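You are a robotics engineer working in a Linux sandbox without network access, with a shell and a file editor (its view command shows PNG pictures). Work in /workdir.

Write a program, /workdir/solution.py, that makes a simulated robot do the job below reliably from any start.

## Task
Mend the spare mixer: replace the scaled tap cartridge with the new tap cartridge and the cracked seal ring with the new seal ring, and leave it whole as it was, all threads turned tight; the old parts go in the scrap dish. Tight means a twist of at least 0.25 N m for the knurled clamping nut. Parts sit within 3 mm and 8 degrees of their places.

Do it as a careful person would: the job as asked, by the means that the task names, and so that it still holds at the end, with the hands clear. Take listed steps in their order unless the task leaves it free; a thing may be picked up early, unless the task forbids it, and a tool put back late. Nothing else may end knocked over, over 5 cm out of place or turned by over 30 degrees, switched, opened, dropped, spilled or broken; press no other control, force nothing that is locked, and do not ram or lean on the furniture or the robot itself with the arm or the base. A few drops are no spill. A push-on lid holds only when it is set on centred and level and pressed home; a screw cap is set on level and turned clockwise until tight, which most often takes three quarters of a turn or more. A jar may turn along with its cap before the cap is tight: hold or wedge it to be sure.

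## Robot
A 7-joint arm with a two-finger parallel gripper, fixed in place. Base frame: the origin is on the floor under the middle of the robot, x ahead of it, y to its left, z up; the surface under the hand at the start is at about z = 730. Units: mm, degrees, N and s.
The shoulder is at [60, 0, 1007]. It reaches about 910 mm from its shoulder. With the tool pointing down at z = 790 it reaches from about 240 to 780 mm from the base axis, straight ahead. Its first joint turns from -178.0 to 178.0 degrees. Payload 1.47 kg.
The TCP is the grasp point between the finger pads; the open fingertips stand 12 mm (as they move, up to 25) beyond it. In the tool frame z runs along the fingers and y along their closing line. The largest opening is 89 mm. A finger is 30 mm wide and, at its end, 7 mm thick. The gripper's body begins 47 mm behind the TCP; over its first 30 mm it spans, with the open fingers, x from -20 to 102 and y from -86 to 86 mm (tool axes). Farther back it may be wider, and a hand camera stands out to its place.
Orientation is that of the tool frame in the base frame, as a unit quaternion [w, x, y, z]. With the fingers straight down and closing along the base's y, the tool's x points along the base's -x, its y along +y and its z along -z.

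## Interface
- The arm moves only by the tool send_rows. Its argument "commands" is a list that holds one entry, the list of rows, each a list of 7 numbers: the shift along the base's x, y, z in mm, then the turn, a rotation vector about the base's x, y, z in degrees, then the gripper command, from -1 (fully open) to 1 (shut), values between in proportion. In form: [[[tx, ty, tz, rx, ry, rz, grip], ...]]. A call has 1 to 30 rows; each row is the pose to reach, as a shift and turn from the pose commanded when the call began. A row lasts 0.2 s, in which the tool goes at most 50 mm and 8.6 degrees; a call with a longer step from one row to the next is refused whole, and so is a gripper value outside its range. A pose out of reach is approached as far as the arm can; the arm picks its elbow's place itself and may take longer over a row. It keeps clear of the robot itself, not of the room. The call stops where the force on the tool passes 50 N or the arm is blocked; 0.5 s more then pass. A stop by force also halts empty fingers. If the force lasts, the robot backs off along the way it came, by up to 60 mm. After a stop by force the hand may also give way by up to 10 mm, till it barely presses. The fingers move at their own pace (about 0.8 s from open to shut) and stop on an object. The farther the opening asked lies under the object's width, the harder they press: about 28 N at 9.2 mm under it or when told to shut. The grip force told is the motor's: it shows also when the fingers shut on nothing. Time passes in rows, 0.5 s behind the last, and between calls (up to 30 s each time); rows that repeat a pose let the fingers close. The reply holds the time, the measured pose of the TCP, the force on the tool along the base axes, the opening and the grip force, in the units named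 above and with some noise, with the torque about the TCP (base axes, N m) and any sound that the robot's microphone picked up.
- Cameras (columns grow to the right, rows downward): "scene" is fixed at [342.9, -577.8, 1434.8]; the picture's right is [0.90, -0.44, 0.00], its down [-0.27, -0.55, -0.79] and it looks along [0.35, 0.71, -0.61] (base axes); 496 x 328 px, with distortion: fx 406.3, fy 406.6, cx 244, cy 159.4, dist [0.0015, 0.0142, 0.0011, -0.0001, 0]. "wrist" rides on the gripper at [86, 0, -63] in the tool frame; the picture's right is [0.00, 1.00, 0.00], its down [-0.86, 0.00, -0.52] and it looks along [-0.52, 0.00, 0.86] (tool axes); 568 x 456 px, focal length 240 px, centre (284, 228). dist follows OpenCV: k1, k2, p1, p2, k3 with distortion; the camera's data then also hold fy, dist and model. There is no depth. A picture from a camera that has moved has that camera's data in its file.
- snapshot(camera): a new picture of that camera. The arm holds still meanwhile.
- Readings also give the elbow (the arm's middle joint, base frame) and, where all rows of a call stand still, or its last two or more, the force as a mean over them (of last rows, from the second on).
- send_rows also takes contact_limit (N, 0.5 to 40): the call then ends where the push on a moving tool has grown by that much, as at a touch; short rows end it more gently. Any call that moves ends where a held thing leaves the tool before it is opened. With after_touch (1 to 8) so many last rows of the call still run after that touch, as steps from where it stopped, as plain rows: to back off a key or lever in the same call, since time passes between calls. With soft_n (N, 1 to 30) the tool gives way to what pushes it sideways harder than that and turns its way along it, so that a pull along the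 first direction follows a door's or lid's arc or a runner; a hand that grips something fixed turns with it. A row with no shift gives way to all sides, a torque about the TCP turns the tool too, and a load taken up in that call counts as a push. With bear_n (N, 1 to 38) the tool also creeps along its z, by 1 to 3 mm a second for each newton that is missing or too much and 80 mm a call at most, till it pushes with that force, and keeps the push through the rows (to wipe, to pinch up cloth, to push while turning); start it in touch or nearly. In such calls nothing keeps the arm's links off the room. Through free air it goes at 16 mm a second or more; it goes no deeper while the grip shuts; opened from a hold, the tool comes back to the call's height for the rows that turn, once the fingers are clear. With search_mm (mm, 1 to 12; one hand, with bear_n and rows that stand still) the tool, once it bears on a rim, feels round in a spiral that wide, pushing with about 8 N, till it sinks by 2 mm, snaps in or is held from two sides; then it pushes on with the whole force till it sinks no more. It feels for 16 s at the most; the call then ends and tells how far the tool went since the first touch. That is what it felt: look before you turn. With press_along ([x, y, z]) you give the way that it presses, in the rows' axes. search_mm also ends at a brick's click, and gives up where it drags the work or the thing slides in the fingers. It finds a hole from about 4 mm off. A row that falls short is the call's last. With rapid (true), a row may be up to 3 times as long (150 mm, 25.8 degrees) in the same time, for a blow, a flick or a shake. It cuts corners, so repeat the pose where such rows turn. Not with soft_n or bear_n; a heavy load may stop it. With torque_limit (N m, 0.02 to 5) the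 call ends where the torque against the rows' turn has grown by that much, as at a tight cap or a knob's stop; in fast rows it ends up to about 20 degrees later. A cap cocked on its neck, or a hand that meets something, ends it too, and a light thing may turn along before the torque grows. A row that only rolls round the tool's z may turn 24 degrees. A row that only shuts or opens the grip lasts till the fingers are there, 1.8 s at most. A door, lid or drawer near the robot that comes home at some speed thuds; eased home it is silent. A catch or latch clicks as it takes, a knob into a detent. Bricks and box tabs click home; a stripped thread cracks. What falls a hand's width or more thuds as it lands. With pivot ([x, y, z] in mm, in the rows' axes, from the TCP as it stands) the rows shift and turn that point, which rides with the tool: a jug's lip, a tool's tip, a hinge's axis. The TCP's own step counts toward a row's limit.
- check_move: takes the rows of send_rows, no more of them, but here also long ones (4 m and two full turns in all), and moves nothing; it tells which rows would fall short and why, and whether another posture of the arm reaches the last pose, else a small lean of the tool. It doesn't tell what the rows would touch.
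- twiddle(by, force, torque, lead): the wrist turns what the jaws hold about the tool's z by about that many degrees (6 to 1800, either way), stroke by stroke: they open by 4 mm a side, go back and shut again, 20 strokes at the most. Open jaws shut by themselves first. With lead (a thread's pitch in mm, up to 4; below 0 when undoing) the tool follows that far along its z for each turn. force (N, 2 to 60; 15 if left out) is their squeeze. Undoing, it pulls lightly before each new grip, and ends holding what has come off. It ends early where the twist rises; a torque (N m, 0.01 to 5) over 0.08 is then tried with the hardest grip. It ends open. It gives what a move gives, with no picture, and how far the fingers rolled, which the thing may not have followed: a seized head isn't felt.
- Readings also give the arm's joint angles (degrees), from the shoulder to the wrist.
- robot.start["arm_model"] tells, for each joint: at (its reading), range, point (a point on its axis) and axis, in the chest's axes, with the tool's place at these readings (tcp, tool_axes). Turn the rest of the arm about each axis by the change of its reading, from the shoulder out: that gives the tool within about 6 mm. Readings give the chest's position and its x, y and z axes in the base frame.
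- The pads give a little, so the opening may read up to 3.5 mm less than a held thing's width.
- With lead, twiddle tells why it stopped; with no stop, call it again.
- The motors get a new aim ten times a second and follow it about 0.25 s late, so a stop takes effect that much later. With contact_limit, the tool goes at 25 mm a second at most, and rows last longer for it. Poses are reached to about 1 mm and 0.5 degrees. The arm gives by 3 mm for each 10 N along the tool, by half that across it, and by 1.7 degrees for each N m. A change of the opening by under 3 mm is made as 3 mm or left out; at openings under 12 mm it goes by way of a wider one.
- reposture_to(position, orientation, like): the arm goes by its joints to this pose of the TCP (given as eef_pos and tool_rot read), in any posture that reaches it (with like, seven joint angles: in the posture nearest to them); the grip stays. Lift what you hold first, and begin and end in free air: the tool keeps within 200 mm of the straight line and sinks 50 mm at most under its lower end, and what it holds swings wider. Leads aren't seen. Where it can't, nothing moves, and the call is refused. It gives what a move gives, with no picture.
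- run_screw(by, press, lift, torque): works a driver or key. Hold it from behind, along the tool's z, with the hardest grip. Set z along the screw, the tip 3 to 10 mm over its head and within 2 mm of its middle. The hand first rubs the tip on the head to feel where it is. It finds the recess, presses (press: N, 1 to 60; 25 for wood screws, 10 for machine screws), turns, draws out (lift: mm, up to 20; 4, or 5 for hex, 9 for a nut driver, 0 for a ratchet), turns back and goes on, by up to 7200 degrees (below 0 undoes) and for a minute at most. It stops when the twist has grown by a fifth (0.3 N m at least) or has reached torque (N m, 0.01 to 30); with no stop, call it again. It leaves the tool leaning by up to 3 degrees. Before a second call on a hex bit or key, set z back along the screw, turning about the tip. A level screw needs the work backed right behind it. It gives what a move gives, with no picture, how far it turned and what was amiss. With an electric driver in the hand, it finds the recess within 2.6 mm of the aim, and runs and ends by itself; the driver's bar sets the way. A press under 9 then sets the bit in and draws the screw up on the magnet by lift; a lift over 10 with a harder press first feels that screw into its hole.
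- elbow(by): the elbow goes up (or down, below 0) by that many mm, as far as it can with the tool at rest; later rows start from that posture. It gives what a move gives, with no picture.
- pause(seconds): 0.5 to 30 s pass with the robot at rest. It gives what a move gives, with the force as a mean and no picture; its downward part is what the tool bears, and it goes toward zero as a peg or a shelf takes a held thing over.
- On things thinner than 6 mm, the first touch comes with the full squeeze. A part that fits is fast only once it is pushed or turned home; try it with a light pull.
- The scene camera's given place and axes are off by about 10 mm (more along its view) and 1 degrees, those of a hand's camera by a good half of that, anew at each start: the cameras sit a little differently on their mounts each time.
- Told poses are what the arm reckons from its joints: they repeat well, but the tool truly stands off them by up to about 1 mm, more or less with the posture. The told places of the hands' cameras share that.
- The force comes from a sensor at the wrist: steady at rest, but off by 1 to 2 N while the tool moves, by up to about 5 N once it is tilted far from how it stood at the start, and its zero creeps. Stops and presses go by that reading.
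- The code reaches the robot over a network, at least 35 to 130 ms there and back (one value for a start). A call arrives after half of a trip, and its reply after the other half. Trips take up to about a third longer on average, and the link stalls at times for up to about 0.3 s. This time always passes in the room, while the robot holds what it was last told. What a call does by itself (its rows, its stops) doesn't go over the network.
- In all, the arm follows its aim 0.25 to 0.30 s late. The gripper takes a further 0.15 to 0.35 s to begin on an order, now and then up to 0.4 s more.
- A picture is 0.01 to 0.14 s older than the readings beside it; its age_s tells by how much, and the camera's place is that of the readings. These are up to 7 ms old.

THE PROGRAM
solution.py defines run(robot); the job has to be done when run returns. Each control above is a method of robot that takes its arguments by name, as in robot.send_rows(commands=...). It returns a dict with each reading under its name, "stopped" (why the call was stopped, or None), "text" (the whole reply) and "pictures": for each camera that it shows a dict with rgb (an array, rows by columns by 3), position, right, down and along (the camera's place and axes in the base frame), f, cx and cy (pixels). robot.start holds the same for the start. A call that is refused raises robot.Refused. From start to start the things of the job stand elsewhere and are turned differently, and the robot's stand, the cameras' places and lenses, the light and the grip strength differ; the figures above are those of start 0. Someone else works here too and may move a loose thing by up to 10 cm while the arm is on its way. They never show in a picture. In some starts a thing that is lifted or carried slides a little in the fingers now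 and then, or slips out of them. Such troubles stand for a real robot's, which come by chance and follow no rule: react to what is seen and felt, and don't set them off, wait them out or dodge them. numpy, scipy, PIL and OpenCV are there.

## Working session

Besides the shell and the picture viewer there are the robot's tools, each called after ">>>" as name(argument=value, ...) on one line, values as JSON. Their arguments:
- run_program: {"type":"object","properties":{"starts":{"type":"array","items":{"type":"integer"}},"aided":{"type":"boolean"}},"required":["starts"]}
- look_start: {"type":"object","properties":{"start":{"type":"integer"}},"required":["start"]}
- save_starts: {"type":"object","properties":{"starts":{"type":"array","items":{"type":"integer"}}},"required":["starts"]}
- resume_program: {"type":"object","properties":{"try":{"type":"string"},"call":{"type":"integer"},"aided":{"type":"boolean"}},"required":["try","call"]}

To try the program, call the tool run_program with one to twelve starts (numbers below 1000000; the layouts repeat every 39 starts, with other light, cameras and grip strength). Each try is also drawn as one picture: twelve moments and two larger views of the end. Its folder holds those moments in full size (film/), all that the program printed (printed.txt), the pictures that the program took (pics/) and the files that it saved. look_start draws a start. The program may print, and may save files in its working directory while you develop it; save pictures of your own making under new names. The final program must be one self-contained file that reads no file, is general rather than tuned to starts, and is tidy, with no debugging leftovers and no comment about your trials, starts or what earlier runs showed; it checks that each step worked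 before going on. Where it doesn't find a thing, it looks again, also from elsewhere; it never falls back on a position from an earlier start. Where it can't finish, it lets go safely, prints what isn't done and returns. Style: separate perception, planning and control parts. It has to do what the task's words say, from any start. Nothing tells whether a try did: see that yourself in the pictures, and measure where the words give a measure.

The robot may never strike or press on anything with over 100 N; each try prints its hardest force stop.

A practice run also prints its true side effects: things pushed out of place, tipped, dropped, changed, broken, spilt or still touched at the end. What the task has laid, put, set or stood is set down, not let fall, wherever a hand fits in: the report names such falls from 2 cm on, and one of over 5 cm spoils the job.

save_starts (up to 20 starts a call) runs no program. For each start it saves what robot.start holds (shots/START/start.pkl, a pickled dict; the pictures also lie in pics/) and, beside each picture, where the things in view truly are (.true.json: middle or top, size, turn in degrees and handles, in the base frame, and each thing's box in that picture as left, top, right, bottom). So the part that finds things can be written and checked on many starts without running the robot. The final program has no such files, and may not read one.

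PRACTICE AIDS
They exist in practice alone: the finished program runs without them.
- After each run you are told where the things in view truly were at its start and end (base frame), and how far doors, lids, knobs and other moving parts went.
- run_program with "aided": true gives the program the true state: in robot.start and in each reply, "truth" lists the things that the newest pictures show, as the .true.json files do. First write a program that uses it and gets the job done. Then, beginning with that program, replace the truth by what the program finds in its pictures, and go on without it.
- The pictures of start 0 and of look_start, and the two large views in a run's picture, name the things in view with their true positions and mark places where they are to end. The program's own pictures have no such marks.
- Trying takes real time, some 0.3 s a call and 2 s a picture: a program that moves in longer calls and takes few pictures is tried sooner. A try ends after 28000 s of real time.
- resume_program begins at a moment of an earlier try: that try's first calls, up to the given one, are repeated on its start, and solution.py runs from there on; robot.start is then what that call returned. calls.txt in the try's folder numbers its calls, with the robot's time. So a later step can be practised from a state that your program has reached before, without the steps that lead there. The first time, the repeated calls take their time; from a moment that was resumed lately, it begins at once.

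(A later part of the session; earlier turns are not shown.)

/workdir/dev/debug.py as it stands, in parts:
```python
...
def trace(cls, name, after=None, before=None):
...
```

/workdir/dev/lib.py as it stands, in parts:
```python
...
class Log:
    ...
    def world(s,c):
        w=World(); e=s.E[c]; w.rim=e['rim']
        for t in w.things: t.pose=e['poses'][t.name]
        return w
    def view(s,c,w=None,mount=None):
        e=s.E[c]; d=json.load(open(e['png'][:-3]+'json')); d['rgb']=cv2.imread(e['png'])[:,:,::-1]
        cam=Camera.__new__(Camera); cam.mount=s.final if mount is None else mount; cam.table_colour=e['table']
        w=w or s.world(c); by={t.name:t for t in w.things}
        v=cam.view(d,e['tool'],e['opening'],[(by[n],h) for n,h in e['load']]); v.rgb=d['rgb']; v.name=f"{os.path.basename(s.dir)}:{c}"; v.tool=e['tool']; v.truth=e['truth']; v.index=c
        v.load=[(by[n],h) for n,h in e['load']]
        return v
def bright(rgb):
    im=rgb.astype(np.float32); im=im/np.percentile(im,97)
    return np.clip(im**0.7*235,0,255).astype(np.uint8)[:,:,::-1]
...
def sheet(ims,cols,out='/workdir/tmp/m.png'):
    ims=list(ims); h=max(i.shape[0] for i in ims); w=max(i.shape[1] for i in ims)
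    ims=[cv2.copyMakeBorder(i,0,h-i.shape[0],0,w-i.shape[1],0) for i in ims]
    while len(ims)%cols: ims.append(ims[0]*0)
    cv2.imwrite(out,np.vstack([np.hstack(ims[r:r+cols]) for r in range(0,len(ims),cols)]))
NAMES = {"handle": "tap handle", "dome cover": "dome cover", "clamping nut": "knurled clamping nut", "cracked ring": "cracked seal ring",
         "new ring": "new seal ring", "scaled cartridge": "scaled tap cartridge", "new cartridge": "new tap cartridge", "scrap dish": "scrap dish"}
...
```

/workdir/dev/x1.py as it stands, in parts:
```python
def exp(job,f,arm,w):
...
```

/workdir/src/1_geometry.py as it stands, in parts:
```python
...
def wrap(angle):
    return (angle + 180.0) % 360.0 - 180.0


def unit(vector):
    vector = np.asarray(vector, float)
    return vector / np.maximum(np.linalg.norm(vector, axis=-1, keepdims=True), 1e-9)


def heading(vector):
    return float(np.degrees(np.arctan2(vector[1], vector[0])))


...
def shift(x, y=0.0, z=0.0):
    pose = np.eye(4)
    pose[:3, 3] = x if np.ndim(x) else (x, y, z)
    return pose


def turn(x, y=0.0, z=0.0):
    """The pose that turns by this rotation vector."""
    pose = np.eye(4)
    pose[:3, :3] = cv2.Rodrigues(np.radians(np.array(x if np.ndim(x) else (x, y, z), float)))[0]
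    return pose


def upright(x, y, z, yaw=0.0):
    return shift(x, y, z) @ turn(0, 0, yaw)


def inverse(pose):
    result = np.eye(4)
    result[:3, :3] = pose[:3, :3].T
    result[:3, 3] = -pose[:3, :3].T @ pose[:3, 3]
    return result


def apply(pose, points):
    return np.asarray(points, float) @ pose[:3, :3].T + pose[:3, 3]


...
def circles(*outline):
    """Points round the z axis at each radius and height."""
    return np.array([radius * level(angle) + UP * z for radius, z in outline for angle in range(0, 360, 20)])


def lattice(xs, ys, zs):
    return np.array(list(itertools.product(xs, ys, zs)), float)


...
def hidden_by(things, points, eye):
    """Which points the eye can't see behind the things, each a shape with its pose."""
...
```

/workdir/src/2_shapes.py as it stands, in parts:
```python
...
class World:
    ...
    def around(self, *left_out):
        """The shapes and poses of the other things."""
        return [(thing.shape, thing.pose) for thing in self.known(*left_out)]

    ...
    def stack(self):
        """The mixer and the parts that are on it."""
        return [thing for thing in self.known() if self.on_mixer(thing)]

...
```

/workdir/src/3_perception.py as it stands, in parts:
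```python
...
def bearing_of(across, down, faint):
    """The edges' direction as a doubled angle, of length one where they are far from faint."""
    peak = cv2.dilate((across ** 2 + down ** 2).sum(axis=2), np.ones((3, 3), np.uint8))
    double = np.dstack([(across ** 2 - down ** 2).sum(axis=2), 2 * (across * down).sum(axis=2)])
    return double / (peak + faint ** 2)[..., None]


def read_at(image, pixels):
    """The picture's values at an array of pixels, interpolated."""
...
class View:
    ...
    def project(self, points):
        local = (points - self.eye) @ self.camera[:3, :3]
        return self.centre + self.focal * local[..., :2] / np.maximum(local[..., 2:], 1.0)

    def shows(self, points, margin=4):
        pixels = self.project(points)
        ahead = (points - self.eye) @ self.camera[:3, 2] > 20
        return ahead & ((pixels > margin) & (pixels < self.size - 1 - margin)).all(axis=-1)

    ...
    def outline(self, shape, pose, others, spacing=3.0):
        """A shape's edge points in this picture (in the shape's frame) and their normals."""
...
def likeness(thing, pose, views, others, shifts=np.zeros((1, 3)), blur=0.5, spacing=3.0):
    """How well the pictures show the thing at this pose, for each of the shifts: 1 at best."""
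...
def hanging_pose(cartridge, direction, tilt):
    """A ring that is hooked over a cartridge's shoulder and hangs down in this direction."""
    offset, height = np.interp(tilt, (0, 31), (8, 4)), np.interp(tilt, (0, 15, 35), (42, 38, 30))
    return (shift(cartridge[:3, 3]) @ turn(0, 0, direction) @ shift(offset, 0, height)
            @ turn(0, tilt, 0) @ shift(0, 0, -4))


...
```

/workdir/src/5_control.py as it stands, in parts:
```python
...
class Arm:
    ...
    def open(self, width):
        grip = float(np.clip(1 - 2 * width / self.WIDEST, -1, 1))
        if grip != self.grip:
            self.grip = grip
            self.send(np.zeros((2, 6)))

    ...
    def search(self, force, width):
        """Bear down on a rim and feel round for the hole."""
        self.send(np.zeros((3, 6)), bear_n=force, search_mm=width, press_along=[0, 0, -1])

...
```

View /workdir/tmp/m.png

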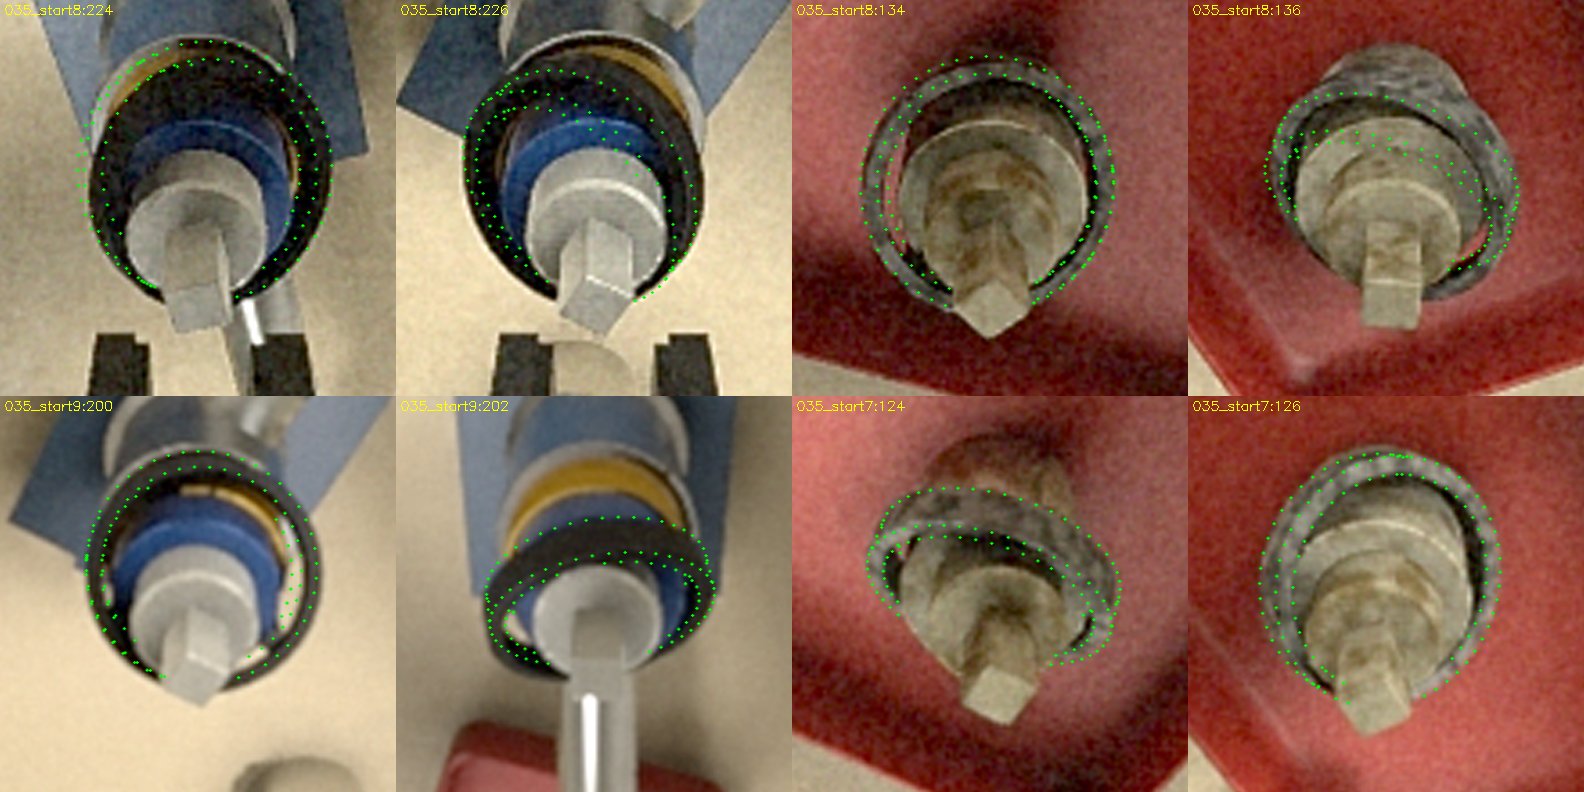

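```bash
cd /workdir && cat > dev/rings.py <<'E'
# cases for ring_on: (name, world, ring, cartridge, views, truth centre, truth tilt, true direction)
import re
def ring_cases(pattern):
    out=[]
    for d in sorted(glob.glob(f'/workdir/runs/{pattern}')):
        if not os.path.exists(d+'/trace.txt') or not os.path.exists(d+'/log.pkl') or d.endswith('035_start3'): continue
        L=None
        for l in open(d+'/trace.txt'):
            m=re.search(r'ring on (\w+ ring) (\[\d+, \d+\])',l)
            if not m: continue
            L=L or Log(os.path.basename(d)); cs=eval(m[2]); w=L.world(cs[-1])
            ring,c=(w.new_ring,w.new_cartridge) if m[1]=='new ring' else (w.old_ring,w.old_cartridge)
            tr=L.E[cs[-1]]['truth']; t=tr.get(NAMES[ring.name]); tc=tr.get(NAMES[c.name])
            if not t or not tc or c.pose is None or (d.endswith('035_start10')): continue
            ring.pose=None
            off=np.array(t['centre'])-tc['centre']
            out.append((f'{os.path.basename(d)}:{cs[0]}',w,ring,c,[L.view(k,w) for k in cs],np.array(t['centre']),t['tilt'],heading(off)))
    return out
E
cat > dev/t13.py <<'E'
exec(open('/workdir/dev/lib.py').read()); exec(open('/workdir/dev/rings.py').read())
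C=ring_cases('03[45]*')
def explain(view,things):
    "edge field without the edges of the known things"
    field=bearing_of(*view.slopes,view.faint); known=np.zeros(field.shape[:2]+(3,),np.float32)
    for i,(sh,po) in enumerate(things):
        P,N=view.outline(sh,po,things[:i]+things[i+1:],0.7); u=np.round(view.project(apply(po,P))).astype(int)
        known[u[:,1],u[:,0]]=np.c_[N[:,0]**2-N[:,1]**2,2*N[:,0]*N[:,1],np.ones(len(N))]
    known=cv2.GaussianBlur(known,(0,0),1.2); near=(known[...,2]/0.22).clip(0,1); dirn=known[...,:2]/np.maximum(known[...,2:],1e-4)
    same=((unit(field)*dirn).sum(axis=2)-0.5).clip(0,0.4)/0.4
    return field*(1-0.8*near*same)[...,None]
def face_values(ring,pose,view,others,shifts):
    P=apply(pose,circles((22,0),(23.6,2),(23.6,6),(22,8),(20.4,2),(20.4,6))); P=P[view.shows(P)&~hidden_by([(ring.shape,pose),*view.hand,*others],P,view.eye)]
    u=view.project(P+shifts[:,None]); return np.stack([read_at(f,u) for f in (view.light,view.blueness,view.redness)],-1)
mode=sys.argv[1]; errs=[]
for name,w,ring,c,vs,tc,tt,td in C:
    if tt<10: continue
    others=w.around(); t0=time.time()
    if 'x' in mode:
        for v in vs:
            f=explain(v,others)
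            for b in (0.5,1.2): v.fields[b]=cv2.GaussianBlur(f,(0,0),b).astype(np.float32)
    sh=lattice((-1.5,-.5,.5,1.5),(-1.5,-.5,.5,1.5),(-1,0,1,2,3,4)); res=[]
    for d in range(-180,180,10):
        p=hanging_pose(c.pose,d,32); s=likeness(ring,p,vs,others,sh,0.5)
        if 'u' in mode:
            dev=np.mean([np.linalg.norm((lambda f:(f-np.median(f,axis=1,keepdims=True))*(1,2,2))(face_values(ring,p,v,others,sh)),axis=2).clip(0,0.7).mean(axis=1) for v in vs],axis=0)
            s=s*np.exp(-float(sys.argv[2])*dev)
        res.append((s.max(),d,sh[s.argmax()],p))
    s,d,o,p=max(res,key=lambda r:r[0]); far=max(r[0] for r in res if abs(wrap(r[1]-d))>=40)
    e=apply(shift(o)@p,(0,0,4))-tc; errs.append((abs(wrap(d-td)),np.linalg.norm(e),far/s))
    if len(sys.argv)>3: print(name,ring.name[:3],'%.2f'%s,'2nd %.2f'%(far/s),'dir',d,'true %.0f'%td,'tilt',tt,'err',e)
errs=np.array(errs); print(mode,len(errs),'mean',errs.mean(0),'max',errs.max(0),'>25:',(errs[:,0]>25).sum())
E
nproc; python3 dev/t13.py n 0 v & python3 dev/t13.py x & python3 dev/t13.py u 2 & python3 dev/t13.py xu 2 & python3 dev/t13.py xu 4; wait
```

```text
2
035_start0:98 cra 0.40 2nd 0.86 dir 0 true 0 tilt 30 err [-0.02 -0.08 -0.8 ]
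035_start0:117 cra 0.46 2nd 0.78 dir -120 true -108 tilt 35 err [-0.35  0.46  0.2 ]
035_start0:173 new 0.40 2nd 0.83 dir -30 true -37 tilt 31 err [-0.56  0.92 -1.8 ]
035_start5:103 cra 0.36 2nd 0.78 dir -10 true -11 tilt 31 err [-0.27  0.17 -1.8 ]
035_start5:123 cra 0.38 2nd 0.76 dir -140 true -135 tilt 34 err [-0.43 -0.25  0.2 ]
035_start6:100 cra 0.42 2nd 0.76 dir -70 true -53 tilt 31 err [-0.26  0.78 -0.8 ]
035_start6:118 cra 0.44 2nd 0.68 dir -180 true 180 tilt 36 err [0.66 0.48 0.2 ]
035_start7:92 cra 0.39 2nd 0.78 dir 10 true 11 tilt 31 err [-0.02  0.57  0.2 ]
035_start7:110 cra 0.38 2nd 0.67 dir -150 true -153 tilt 35 err [0.01 0.16 0.2 ]
035_start7:124 cra 0.25 2nd 0.97 dir -130 true -162 tilt 33 err [-1.1 -0.9  3.2]
035_start7:137 cra 0.26 2nd 0.96 dir -70 true -146 tilt 33 err [ 1.84 -1.59  1.2 ]
035_start7:181 new 0.39 2nd 0.69 dir -100 true -90 tilt 31 err [0.35 0.94 0.2 ]
035_start8:102 cra 0.36 2nd 0.79 dir -10 true -11 tilt 32 err [-1.19  0.39 -1.8 ]
035_start8:120 cra 0.31 2nd 0.82 dir -10 true 0 tilt 35 err [-0.57 -0.47  0.2 ]
035_start8:134 cra 0.29 2nd 0.86 dir 60 true 0 tilt 23 err [0.49 2.69 3.2 ]
035_start8:143 cra 0.30 2nd 0.91 dir -70 true -63 tilt 25 err [-1.14  1.47 -1.8 ]
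035_start8:156 cra 0.25 2nd 0.94 dir 30 true 0 tilt 25 err [0.95 2.23 3.2 ]
035_start8:224 new 0.31 2nd 0.87 dir 10 true 0 tilt 30 err [-0.19 -0.22  0.2 ]
035_start9:100 cra 0.40 2nd 0.81 dir -30 true -22 tilt 31 err [-1.2  1.2 -1.8]
035_start9:118 cra 0.49 2nd 0.73 dir -100 true -90 tilt 36 err [ 0.31 -0.5   1.2 ]
035_start9:200 new 0.42 2nd 0.74 dir -60 true -63 tilt 30 err [-0.66 -0.27 -0.8 ]
n 21 mean [14.46  1.67  0.81] max [76.31  4.21  0.97] >25: 4
x 21 mean [12.88  1.64  0.79] max [60.    4.58  0.97] >25: 4
u 21 mean [9.93 1.61 0.72] max [60.    4.91  0.98] >25: 1
xu 21 mean [12.01  1.62  0.67] max [60.    4.91  0.96] >25: 2
xu 21 mean [11.03  1.5   0.71] max [60.    4.01  0.93] >25: 2
```

```bash
cd /workdir && cat > dev/t14.py <<'E'
exec(open('/workdir/dev/lib.py').read())
ims=[]
for run,c in (('035_start6',15),('035_start6',13),('035_start3',23),('035_start0',None)):
    L=Log(run); cs=list(L.E); c=c or cs[4]; w=L.world(cs[-1]); v=L.view(c,w)
    t=[e['truth']['tap leaflet'] for e in L.E.values() if 'tap leaflet' in e['truth']][0]
    true=upright(*t['centre'][:2],730,t['yaw']+90)@shift(-96.5,0,0)
    print(run,t,(inverse(true)@w.card.pose)[:3,3],heading((inverse(true)@w.card.pose)[:3,0]))
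    Y,Z=np.meshgrid(np.arange(230,-230,-0.5),np.arange(140,-20,-0.5))
    P=apply(true@turn(0,25,0),np.stack([0*Y,Y,Z],-1)); im=read_at(bright(v.rgb).astype(np.float32),v.project(P)).astype(np.uint8).copy()
    cv2.rectangle(im,(40,-5),(880,280),(0,255,0),1); ims.append(im)
sheet(ims,2)
E
python3 dev/t14.py
```

```text
035_start6 {'name': 'tap leaflet', 'centre': [536.0, -709.0, 863.0], 'size': [420.0, 193.0, 265.0], 'yaw': -135.0, 'tilt': 0, 'foot_top_z': [730.0, 995.0]} [7.28 0.22 0.  ] 1.2538544267512812
035_start6 {'name': 'tap leaflet', 'centre': [536.0, -709.0, 863.0], 'size': [420.0, 193.0, 265.0], 'yaw': -135.0, 'tilt': 0, 'foot_top_z': [730.0, 995.0]} [7.28 0.22 0.  ] 1.2538544267512812
035_start3 {'name': 'tap leaflet', 'centre': [860.0, -64.0, 863.0], 'size': [420.0, 193.0, 265.0], 'yaw': -86.0, 'tilt': 0, 'foot_top_z': [730.0, 995.0]} [ 0.97 -9.15 -0.  ] 0.22863093593329722
035_start0 {'name': 'tap leaflet', 'centre': [921.0, 2.0, 863.0], 'size': [420.0, 193.0, 265.0], 'yaw': -87.0, 'tilt': 0, 'foot_top_z': [730.0, 995.0]} [ 6.3  1.6 -0. ] 0.27690994589681317
```

View /workdir/tmp/m.png

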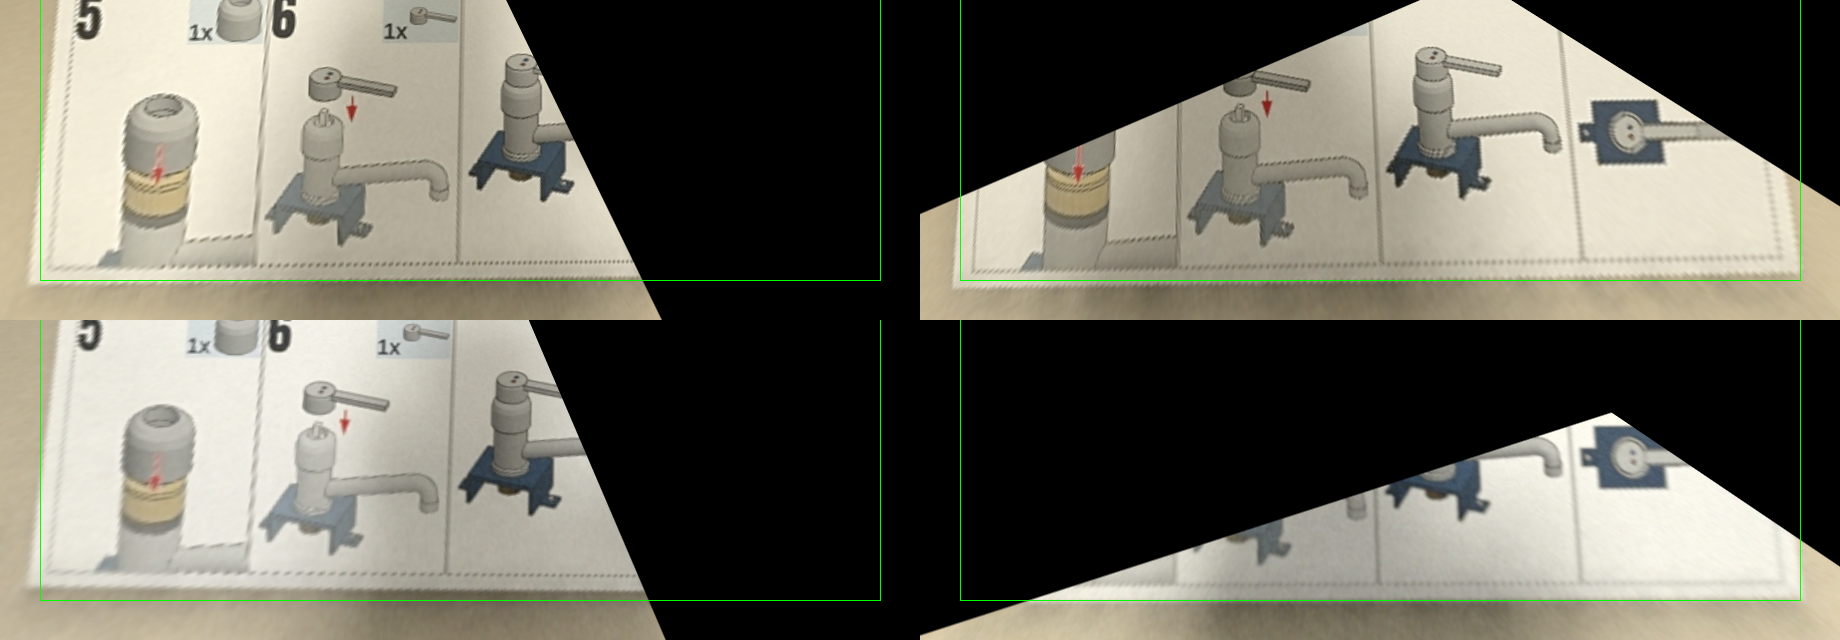

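```bash
cd /workdir && wc -l src/*.py && cat src/0_head.py src/1_geometry.py src/2_shapes.py
```

```text
   18 src/0_head.py
  227 src/1_geometry.py
  244 src/2_shapes.py
  389 src/3_perception.py
  368 src/4_planning.py
  102 src/5_control.py
  271 src/6_skills.py
  259 src/7_job.py
 1878 total
"""Mend a mixer tap: strip it, renew its cartridge and seal ring, and put it together again.

The parts of this file: geometry, the things, perception, planning, control, the skills that join
those three, and the job.  Units are mm, degrees, N and N m.  A pose is a 4 x 4 matrix in the
robot's base frame.
"""
import copy
import itertools
from collections import namedtuple

import cv2
import numpy as np
from scipy.spatial import ConvexHull
from scipy.spatial.transform import Rotation


class Trouble(Exception):
    """A step did not work out."""


# =====================================================================================
# Geometry
# =====================================================================================

UP = np.array([0.0, 0.0, 1.0])


def wrap(angle):
    return (angle + 180.0) % 360.0 - 180.0


def unit(vector):
    vector = np.asarray(vector, float)
    return vector / np.maximum(np.linalg.norm(vector, axis=-1, keepdims=True), 1e-9)


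def heading(vector):
    return float(np.degrees(np.arctan2(vector[1], vector[0])))


def level(angle):
    """The level unit vector with this heading."""
    return np.array([np.cos(np.radians(angle)), np.sin(np.radians(angle)), 0.0])


def shift(x, y=0.0, z=0.0):
    pose = np.eye(4)
    pose[:3, 3] = x if np.ndim(x) else (x, y, z)
    return pose


def turn(x, y=0.0, z=0.0):
    """The pose that turns by this rotation vector."""
    pose = np.eye(4)
    pose[:3, :3] = cv2.Rodrigues(np.radians(np.array(x if np.ndim(x) else (x, y, z), float)))[0]
    return pose


def upright(x, y, z, yaw=0.0):
    return shift(x, y, z) @ turn(0, 0, yaw)


def inverse(pose):
    result = np.eye(4)
    result[:3, :3] = pose[:3, :3].T
    result[:3, 3] = -pose[:3, :3].T @ pose[:3, 3]
    return result


def apply(pose, points):
    return np.asarray(points, float) @ pose[:3, :3].T + pose[:3, 3]


def turn_between(start, end):
    """The rotation vector, in base axes, that turns one pose into the other."""
    return Rotation.from_matrix(end[:3, :3] @ start[:3, :3].T).as_rotvec(degrees=True)


def turned_about(pose, point, vector):
    return shift(point) @ turn(vector) @ shift(-np.asarray(point)) @ pose


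def tilt_of(pose):
    return float(np.degrees(np.arccos(np.clip(pose[2, 2], -1.0, 1.0))))


def apart(one, other):
    return float(np.linalg.norm(one[:3, 3] - other[:3, 3]))


class Lathe:
    """A solid of revolution about its z axis, from a closed outline of (radius, z) corners."""

    CELL = 0.25

    def __init__(self, outline, rims=(), flanks=(), pose=None):
        """Rims and flanks list the corners and sides of the outline that show as edges."""
        self.outline = np.array(outline, float)
        self.rims, self.flanks = rims, flanks
        self.pose = np.eye(4) if pose is None else pose
        self.radius = self.outline[:, 0].max()
        self.low, self.high = self.outline[:, 1].min(), self.outline[:, 1].max()
        both = np.vstack([self.outline, self.outline[::-1] * (-1, 1)]) - (0, self.low)
        cells = np.round(both / self.CELL).astype(np.int32) + 4
        solid = np.zeros((cells[:, 1].max() + 5, cells[:, 0].max() + 5), np.uint8)
        count = len(self.outline)
        cv2.fillPoly(solid, [cells[:count]], 1)
        cv2.fillPoly(solid, [cells[count:]], 1)
        self.solid = cv2.erode(solid, np.ones((5, 5), np.uint8)) > 0

    def edges(self, eye, step):
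        points, tangents = [np.empty((0, 3))], [np.empty((0, 3))]
        for radius, z in self.outline[list(self.rims)]:
            angle = np.linspace(0, 2 * np.pi, max(12, int(2 * np.pi * radius / step)), False)
            cos, sin = np.cos(angle), np.sin(angle)
            points.append(np.c_[radius * cos, radius * sin, 0 * cos + z])
            tangents.append(np.c_[-sin, cos, 0 * cos])
        for index in self.flanks:
            (r0, z0), (r1, z1) = self.outline[index], self.outline[index + 1]
            grazing = (r0 + (r1 - r0) / (z1 - z0) * (eye[2] - z0)) / max(np.hypot(*eye[:2]), 1e-6)
            if abs(grazing) < 0.98:
                for side in (-1, 1):
                    out = level(heading(eye) + side * np.degrees(np.arccos(grazing)))
                    line = sample_line(out * r0 + UP * z0, out * r1 + UP * z1, step)
                    points.append(line[0])
                    tangents.append(line[1])
        return np.vstack(points), np.vstack(tangents)

    def hides(self, points, eye):
        reach = np.array([self.radius, self.radius])
        near, far = crossing(points, eye, np.r_[-reach, self.low], np.r_[reach, self.high])
        hidden = far > near
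        share = near[hidden, None] + (far - near)[hidden, None] * np.linspace(0.01, 0.99, 36)
        spots = points[hidden, None] + (eye - points[hidden])[:, None] * share[..., None]
        column = np.round(np.hypot(spots[..., 0], spots[..., 1]) / self.CELL).astype(int) + 4
        row = np.round((spots[..., 2] - self.low) / self.CELL).astype(int) + 4
        hidden[hidden] = self.solid[row, np.minimum(column, self.solid.shape[1] - 1)].any(axis=1)
        return hidden

    def distance(self, points):
        """The distance to the cylinder that holds the solid, below zero inside."""
        side = np.hypot(points[:, 0], points[:, 1]) - self.radius
        end = np.maximum(self.low - points[:, 2], points[:, 2] - self.high)
        return np.hypot(side.clip(0), end.clip(0)) + np.maximum(side, end).clip(None, 0)

    def skin(self, step):
        """Points all over the cylinder that holds the solid."""
        angle = np.linspace(0, 2 * np.pi, int(2 * np.pi * self.radius / step) + 4, False)
        return np.array([(self.radius * np.cos(a), self.radius * np.sin(a), z)
                         for z in spread_over(self.low, self.high, step) for a in angle])


class Block:
    """A box between two corners; of its edges, those of the named kinds show."""

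    def __init__(self, low, high, shown=("top", "sides", "foot"), pose=None):
        self.low, self.high = np.minimum(low, high) * 1.0, np.maximum(low, high) * 1.0
        self.shown = shown
        self.pose = np.eye(4) if pose is None else pose

    def edges(self, eye, step):
        (x0, y0, z0), (x1, y1, z1) = self.low, self.high
        corners = [(x0, y0), (x1, y0), (x1, y1), (x0, y1), (x0, y0)]
        lines = [(np.empty((0, 3)), np.empty((0, 3)))]
        for one, other in zip(corners, corners[1:]):
            ends = {"top": ((*one, z1), (*other, z1)), "foot": ((*one, z0), (*other, z0)),
                    "sides": ((*one, z0), (*one, z1))}
            lines += [sample_line(*ends[kind], step) for kind in self.shown]
        return np.vstack([line[0] for line in lines]), np.vstack([line[1] for line in lines])

    def hides(self, points, eye):
        near, far = crossing(points, eye, self.low + 0.3, self.high - 0.3)
        return far > near

    def distance(self, points):
        outside = np.maximum(self.low - points, points - self.high)
        return np.linalg.norm(outside.clip(0), axis=1) + outside.max(axis=1).clip(None, 0)

    def skin(self, step):
        axes = [spread_over(low, high, step) for low, high in zip(self.low, self.high)]
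        points = np.stack(np.meshgrid(*axes), axis=-1).reshape(-1, 3)
        return points[((points == self.low) | (points == self.high)).any(axis=1)]


def spread_over(low, high, step):
    return np.linspace(low, high, int(np.ceil((high - low) / step)) + 1)


def placed(shape, pose):
    solids = [copy.copy(solid) for solid in shape]
    for solid in solids:
        solid.pose = pose @ solid.pose
    return solids


def circles(*outline):
    """Points round the z axis at each radius and height."""
    return np.array([radius * level(angle) + UP * z for radius, z in outline for angle in range(0, 360, 20)])


def lattice(xs, ys, zs):
    return np.array(list(itertools.product(xs, ys, zs)), float)


def skin_of(shape, step):
    return np.vstack([apply(solid.pose, solid.skin(step)) for solid in shape])


def sample_line(start, end, step):
    """Evenly spread points of a line, and its direction at each."""
    start, end = np.array(start, float), np.array(end, float)
    count = int(round(np.linalg.norm(end - start) / step))
    share = (np.arange(count) + 0.5) / max(count, 1)
    return start + share[:, None] * (end - start), np.tile(unit(end - start), (count, 1))


def crossing(points, eye, low, high):
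    """Where the sight lines from the points (0) to the eye (1) enter and leave a box."""
    ray = eye - points
    ray = np.where(np.abs(ray) < 1e-9, 1e-9, ray)
    one, other = (low - points) / ray, (high - points) / ray
    return (np.maximum(np.minimum(one, other).max(axis=1), 0.0),
            np.minimum(np.maximum(one, other).min(axis=1), 1.0))


def hidden_by(things, points, eye):
    """Which points the eye can't see behind the things, each a shape with its pose."""
    hidden = np.zeros(len(points), bool)
    for shape, pose in things:
        for solid in shape:
            back = inverse(pose @ solid.pose)
            hidden[~hidden] = solid.hides(apply(back, points[~hidden]), apply(back, eye))
    return hidden


def visible_edges(shape, pose, eye, step, others=()):
    """Points on a shape's edges that the eye sees, and their directions, in the shape's frame."""
    points, tangents = [], []
    for solid in shape:
        spots, along = solid.edges(apply(inverse(pose @ solid.pose), eye), step)
        points.append(apply(solid.pose, spots))
        tangents.append(along @ solid.pose[:3, :3].T)
    points, tangents = np.vstack(points), np.vstack(tangents)
    seen = ~hidden_by([(shape, pose), *others], apply(pose, points), eye)
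    return points[seen], tangents[seen]


# =====================================================================================
# The things: a part's frame lies in the middle of its underside, x towards the spout
# =====================================================================================

TABLE = 730.0
DISH_FLOOR = 4.0
NECK_TOP = 118.0
SHOULDER = 38.0
THREAD_PITCH = 1.5
CARD_LEAN = 25.0


def rod(radius, length, pose, **edges):
    return Lathe([(0, 0), (radius, 0), (radius, length), (0, length)], pose=pose, **edges)


def mixer_shape():
    solids = [Block((-47.5, -40, 35), (47.5, 40, 38.6), ("top",)),
              rod(26.2, 7, shift(0, 0, 39), rims=(2,)),
              rod(22, 56, shift(0, 0, 46)),
              Lathe([(0, 102), (20, 102), (20, NECK_TOP), (18, NECK_TOP), (18, 103), (0, 103)], (3,)),
              rod(10.5, 146, shift(12, 0, 70.5) @ turn(0, 77, 0), flanks=(1,)),
              rod(13, 44, shift(167, 0, 69))]
    for side in (-1, 1):
        solids += [Block((44 * side, -40, 0), (47.5 * side, 40, 38.6), ("sides", "foot")),
                   Block((47.5 * side, -12.2, 0), (70 * side, 12.2, 1.8), ("top",))]
    return solids


def handle_shape():
    dots = [rod(2.7, 1, shift(4, side, 25), rims=(2,)) for side in (-6, 6)]
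    return [Lathe([(0, 0), (21.9, 0), (21.9, 19), (21, 24.6), (12, 25.5), (0, 25.5)], (1, 3), (1,)),
            Block((20, -7.8, 14), (100, 7.8, 20.3), ("top",)), *dots]


def dome_shape():
    return [Lathe([(24, 0), (26.6, 0), (26.6, 24), (25, 32), (21.5, 38), (15, 41), (13.4, 41),
                   (13.4, 38), (24, 28)], (1, 6), (1, 2))]


def nut_shape():
    return [Lathe([(20, 0), (23.4, 0), (23.3, 23), (12.6, 23), (12.6, 19), (20, 19)], (1, 2, 3), (1,))]


def cartridge_shape():
    """Body, neck, square stem, and last the rib that keys it."""
    return [rod(17.3, SHOULDER, np.eye(4), rims=(1, 2), flanks=(1,)),
            rod(12, 12, shift(0, 0, SHOULDER), rims=(1, 2), flanks=(1,)),
            Block((-4.5, -4.5, 50), (4.5, 4.5, 68), ("top", "sides")),
            Block((-2.7, -19.3, 19), (2.7, -17, SHOULDER))]


def ring_shape():
    return [Lathe([(20.4, 0), (23.6, 0), (23.6, 8), (20.4, 8)], (0, 1, 2, 3), (1,))]


def dish_shape():
    solids = [Block((-80, -60, 0), (80, 60, DISH_FLOOR), ())]
    for side in (-1, 1):
        solids += [Block((-80, 57.5 * side, 0), (80, 60 * side, 27.5), ("top",)),
                   Block((77.5 * side, -60, 0), (80 * side, 60, 27.5), ("top",))]
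    return solids


def card_shape():
    """The instruction card: its frame lies in the middle of its lower edge, x towards its back."""
    lean = turn(0, CARD_LEAN, 0)
    return [Block((0, -210, 0), (0.7, 210, 297), pose=lean), Block((0.7, -205, 30), (60, 205, 290), (), lean)]


def fingertip(opening):
    """How far the fingertips stand beyond the TCP."""
    return float(np.interp(opening, (0, 20, 35, 45, 55, 70, 89), (24.2, 25.1, 24.4, 23.5, 21.9, 18.7, 12)))


def finger_shape(opening):
    half, tip = opening / 2, fingertip(opening)
    return [Block((-15, side * half, tip - near), (15, side * (half + thickness), tip - far))
            for side in (-1, 1) for thickness, near, far in ((7, 0, 11), (14, 11, tip + 47))]


def palm_shape(opening):
    """The hand behind its fingers: body, side plate, wrist, and the knuckles at this opening."""
    knuckle, depth = 53 + 0.4 * opening, -42 - 0.33 * opening
    return [Block((-25, -54, -47), (32, 54, -85)), Block((-37, -53, -85), (38, 53, -190)),
            Block((-58, -40, -85), (-33, 40, -123)), rod(42, 100, shift(0, 0, -290)),
            *(Block((-8, side * inner, depth + low), (8, side * outer, depth - 12))
              for side in (-1, 1)
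              for inner, outer, low in ((opening / 2, knuckle - 18, 28), (45, knuckle, 8)))]


def blind_shape(opening):
    """What hides the scene from the hand's camera, with some to spare round the knuckles."""
    depth = -42 - 0.33 * opening
    return finger_shape(opening) + [Block((-12, side * opening / 2, depth + 38), (12, side * 130, depth - 12))
                                    for side in (-1, 1)] + palm_shape(opening)[:1]


def camera_shape():
    return [Block((76, -16, -66), (112, 16, -103)), Block((38, -6, -90), (80, 6, -130))]


# How the fingers take a part: the opening in the hold and on the way in, the height over its
# underside of upright fingertips and of a slanting pinch, the hand's turns about its axis, the
# slants in which it can be fitted and those in which it can be moved at all, how far beside its
# axis the hand is, and how near the fingers come to the floor.
SLANTS = (30, -30, 45, -45)
Grip = namedtuple("Grip", "width opening tips pinch spins fitting moving aside floor",
                  defaults=((0,), (0, 15, -15, *SLANTS), 0.0, 2.0))
ALL_ROUND = tuple(range(0, 360, 15))


def within(span):
    """The hand's turns that bring the closing line so near to the part's y axis."""
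    return tuple(spin for spin in ALL_ROUND if abs(wrap(2 * spin)) <= 2 * span)


HANDLE_GRIP = Grip(44, 64, 3, 12, within(30))
DOME_GRIP = Grip(52.6, 72, 5.5, 16, ALL_ROUND)
NUT_GRIP = Grip(47, 64, 4.5, 12, ALL_ROUND)
BODY_GRIP = Grip(34.7, 54, 29, 24, tuple(spin + 90 for spin in within(45)))
STEM_GRIP = Grip(9.4, 26, 52, 59, within(0) + tuple(spin + 90 for spin in within(0)))
ROUND_GRIP = Grip(47.4, 62, 1.5, 4, ALL_ROUND)
# An empty ring gives way, so it is taken by its wall.  A whole finger would wedge in its bore:
# the hand slants and dips only a corner in.
WALL_GRIP = Grip(5.6, 22, 0, 3, ALL_ROUND, (18, -18), (18, -18, *SLANTS), 20.7, 0.5)


class Thing:
    """Something on the table, with the pose that it is believed to have (None if unknown)."""

    def __init__(self, name, shape, colour="plain", face=(), grips=(), seat=None, yaws=(0,)):
        """The face is a set of points that show the colour, the seat its height in the mixer, and
        the yaws are the turns in which it looks different."""
        self.name, self.shape, self.colour, self.face = name, shape, colour, face
        self.grips, self.seat, self.yaws = grips, seat, yaws
        self.skin = skin_of(shape, 8)
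        self.centre = (self.skin.min(axis=0) + self.skin.max(axis=0)) / 2
        self.radius = float(np.linalg.norm(self.skin - self.centre, axis=1).max())
        self.round = all(isinstance(solid, Lathe) for solid in shape)
        self.pose = self.last_place = None

    @property
    def middle(self):
        return apply(self.pose, self.centre)

    @property
    def points(self):
        return apply(self.pose, self.skin)


def gaps(points, things, limit):
    """Each point's distance to the nearest of the things, up to a limit."""
    gap = np.full(len(points), float(limit))
    for thing in things:
        near = np.flatnonzero(((points - thing.middle) ** 2).sum(axis=1) < (thing.radius + limit) ** 2)
        for solid in thing.shape if len(near) else ():
            local = apply(inverse(thing.pose @ solid.pose), points[near])
            gap[near] = np.minimum(gap[near], solid.distance(local))
    return gap


class World:
    """All that is known of the table and of what is on it."""

    def __init__(self):
        turns, square = tuple(range(0, 360, 10)), tuple(range(-30, 46, 15))
        stand = lattice((-40, -32, 32, 40), (-32, -16, 0, 16, 32), (38.6,))
        paper = apply(turn(0, CARD_LEAN, 0), lattice((0,), range(-195, 196, 30), (15, 50, 90)))
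        tray = lattice(range(-66, 67, 22), range(-45, 46, 18), (DISH_FLOOR,))
        rubber = circles((22, 0), (23.6, 4), (22, 8))
        self.mixer = Thing("mixer", mixer_shape(), "blue", stand)
        self.card = Thing("card", card_shape(), "grey", paper)
        self.dish = Thing("scrap dish", dish_shape(), "red", tray, yaws=turns[:18])
        self.handle = Thing("handle", handle_shape(), "grey", circles((10, 25.5), (18, 25)), [HANDLE_GRIP], 146, turns)
        self.dome = Thing("dome cover", dome_shape(), "grey", circles((16, 40.6), (20, 38.7)), [DOME_GRIP], 104)
        self.nut = Thing("clamping nut", nut_shape(), "brass", circles((23.4, 12), (18, 23)), [NUT_GRIP], 111)
        self.old_ring = Thing("cracked ring", ring_shape(), grips=[WALL_GRIP], seat=102)
        self.new_ring = Thing("new ring", ring_shape(), "dark", rubber, [WALL_GRIP], 102)
        self.old_cartridge = Thing("scaled cartridge", cartridge_shape(), grips=[BODY_GRIP, STEM_GRIP], seat=92, yaws=square)
        self.new_cartridge = Thing("new cartridge", cartridge_shape(), "blue",
                                   circles((17.3, 30), (15, SHOULDER)), [BODY_GRIP, STEM_GRIP], 92, square)
        self.things = list(vars(self).values())
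        outer = [solid for part in (self.dome, self.handle) for solid in placed(part.shape, shift(0, 0, part.seat))]
        self.whole = Thing("whole mixer", mixer_shape() + outer, "blue", stand, yaws=turns)
        self.rim = None

    def assembled_at(self, pose):
        self.mixer.pose = pose
        for part in (self.handle, self.dome, self.nut, self.old_ring, self.old_cartridge):
            part.pose = self.seat(part)

    def place(self, thing, pose):
        """Note where a thing is; what is in the dish goes with it."""
        if thing is self.dish and thing.pose is not None:
            pose = pose @ turn(0, 0, 180) if pose[:3, 0] @ thing.pose[:3, 0] < 0 else pose
            for part in filter(self.in_dish, self.known(thing)):
                self.place(part, pose @ inverse(thing.pose) @ part.pose)
        thing.pose, thing.last_place = pose, apply(pose, thing.centre)

    def known(self, *left_out):
        return [thing for thing in self.things if thing.pose is not None and thing not in left_out]

    def around(self, *left_out):
        """The shapes and poses of the other things."""
        return [(thing.shape, thing.pose) for thing in self.known(*left_out)]

    def seat(self, part):
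        return self.mixer.pose @ shift(0, 0, part.seat)

    def on_mixer(self, thing):
        local = apply(inverse(self.mixer.pose), thing.middle)
        return thing is self.mixer or (np.hypot(*local[:2]) < 45 and local[2] > 90)

    def stack(self):
        """The mixer and the parts that are on it."""
        return [thing for thing in self.known() if self.on_mixer(thing)]

    def loose(self):
        return [thing for thing in self.known(self.card) if not self.on_mixer(thing)]

    def in_dish(self, thing):
        return self.within_dish(thing.middle) > 3 and thing.middle[2] < TABLE + 60

    def within_dish(self, points):
        """How far inside the dish's walls the points are, seen from above."""
        if self.dish.pose is None:
            return np.full(np.shape(points)[:-1], -np.inf)
        return ((77.5, 57.5) - np.abs(apply(inverse(self.dish.pose), points)[..., :2])).min(axis=-1)

    def has_room(self, thing, pose):
        """Whether a loose thing can lie like this: on the table, and not inside another."""
        others = [other for other in self.known(thing) if not (thing is self.dish and self.in_dish(other))]
        return (self.within_table(apply(pose, thing.centre)) > 0
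                and gaps(apply(pose, thing.skin), others, 1).min() > -5)

    def floor_at(self, point):
        return TABLE + DISH_FLOOR * float(self.within_dish(point) > 0)

    def within_table(self, points):
        """How far inside the table's rim the points are, seen from above."""
        return -(points[..., :2] @ self.rim[:, :2].T + self.rim[:, 2]).max(axis=-1)
```

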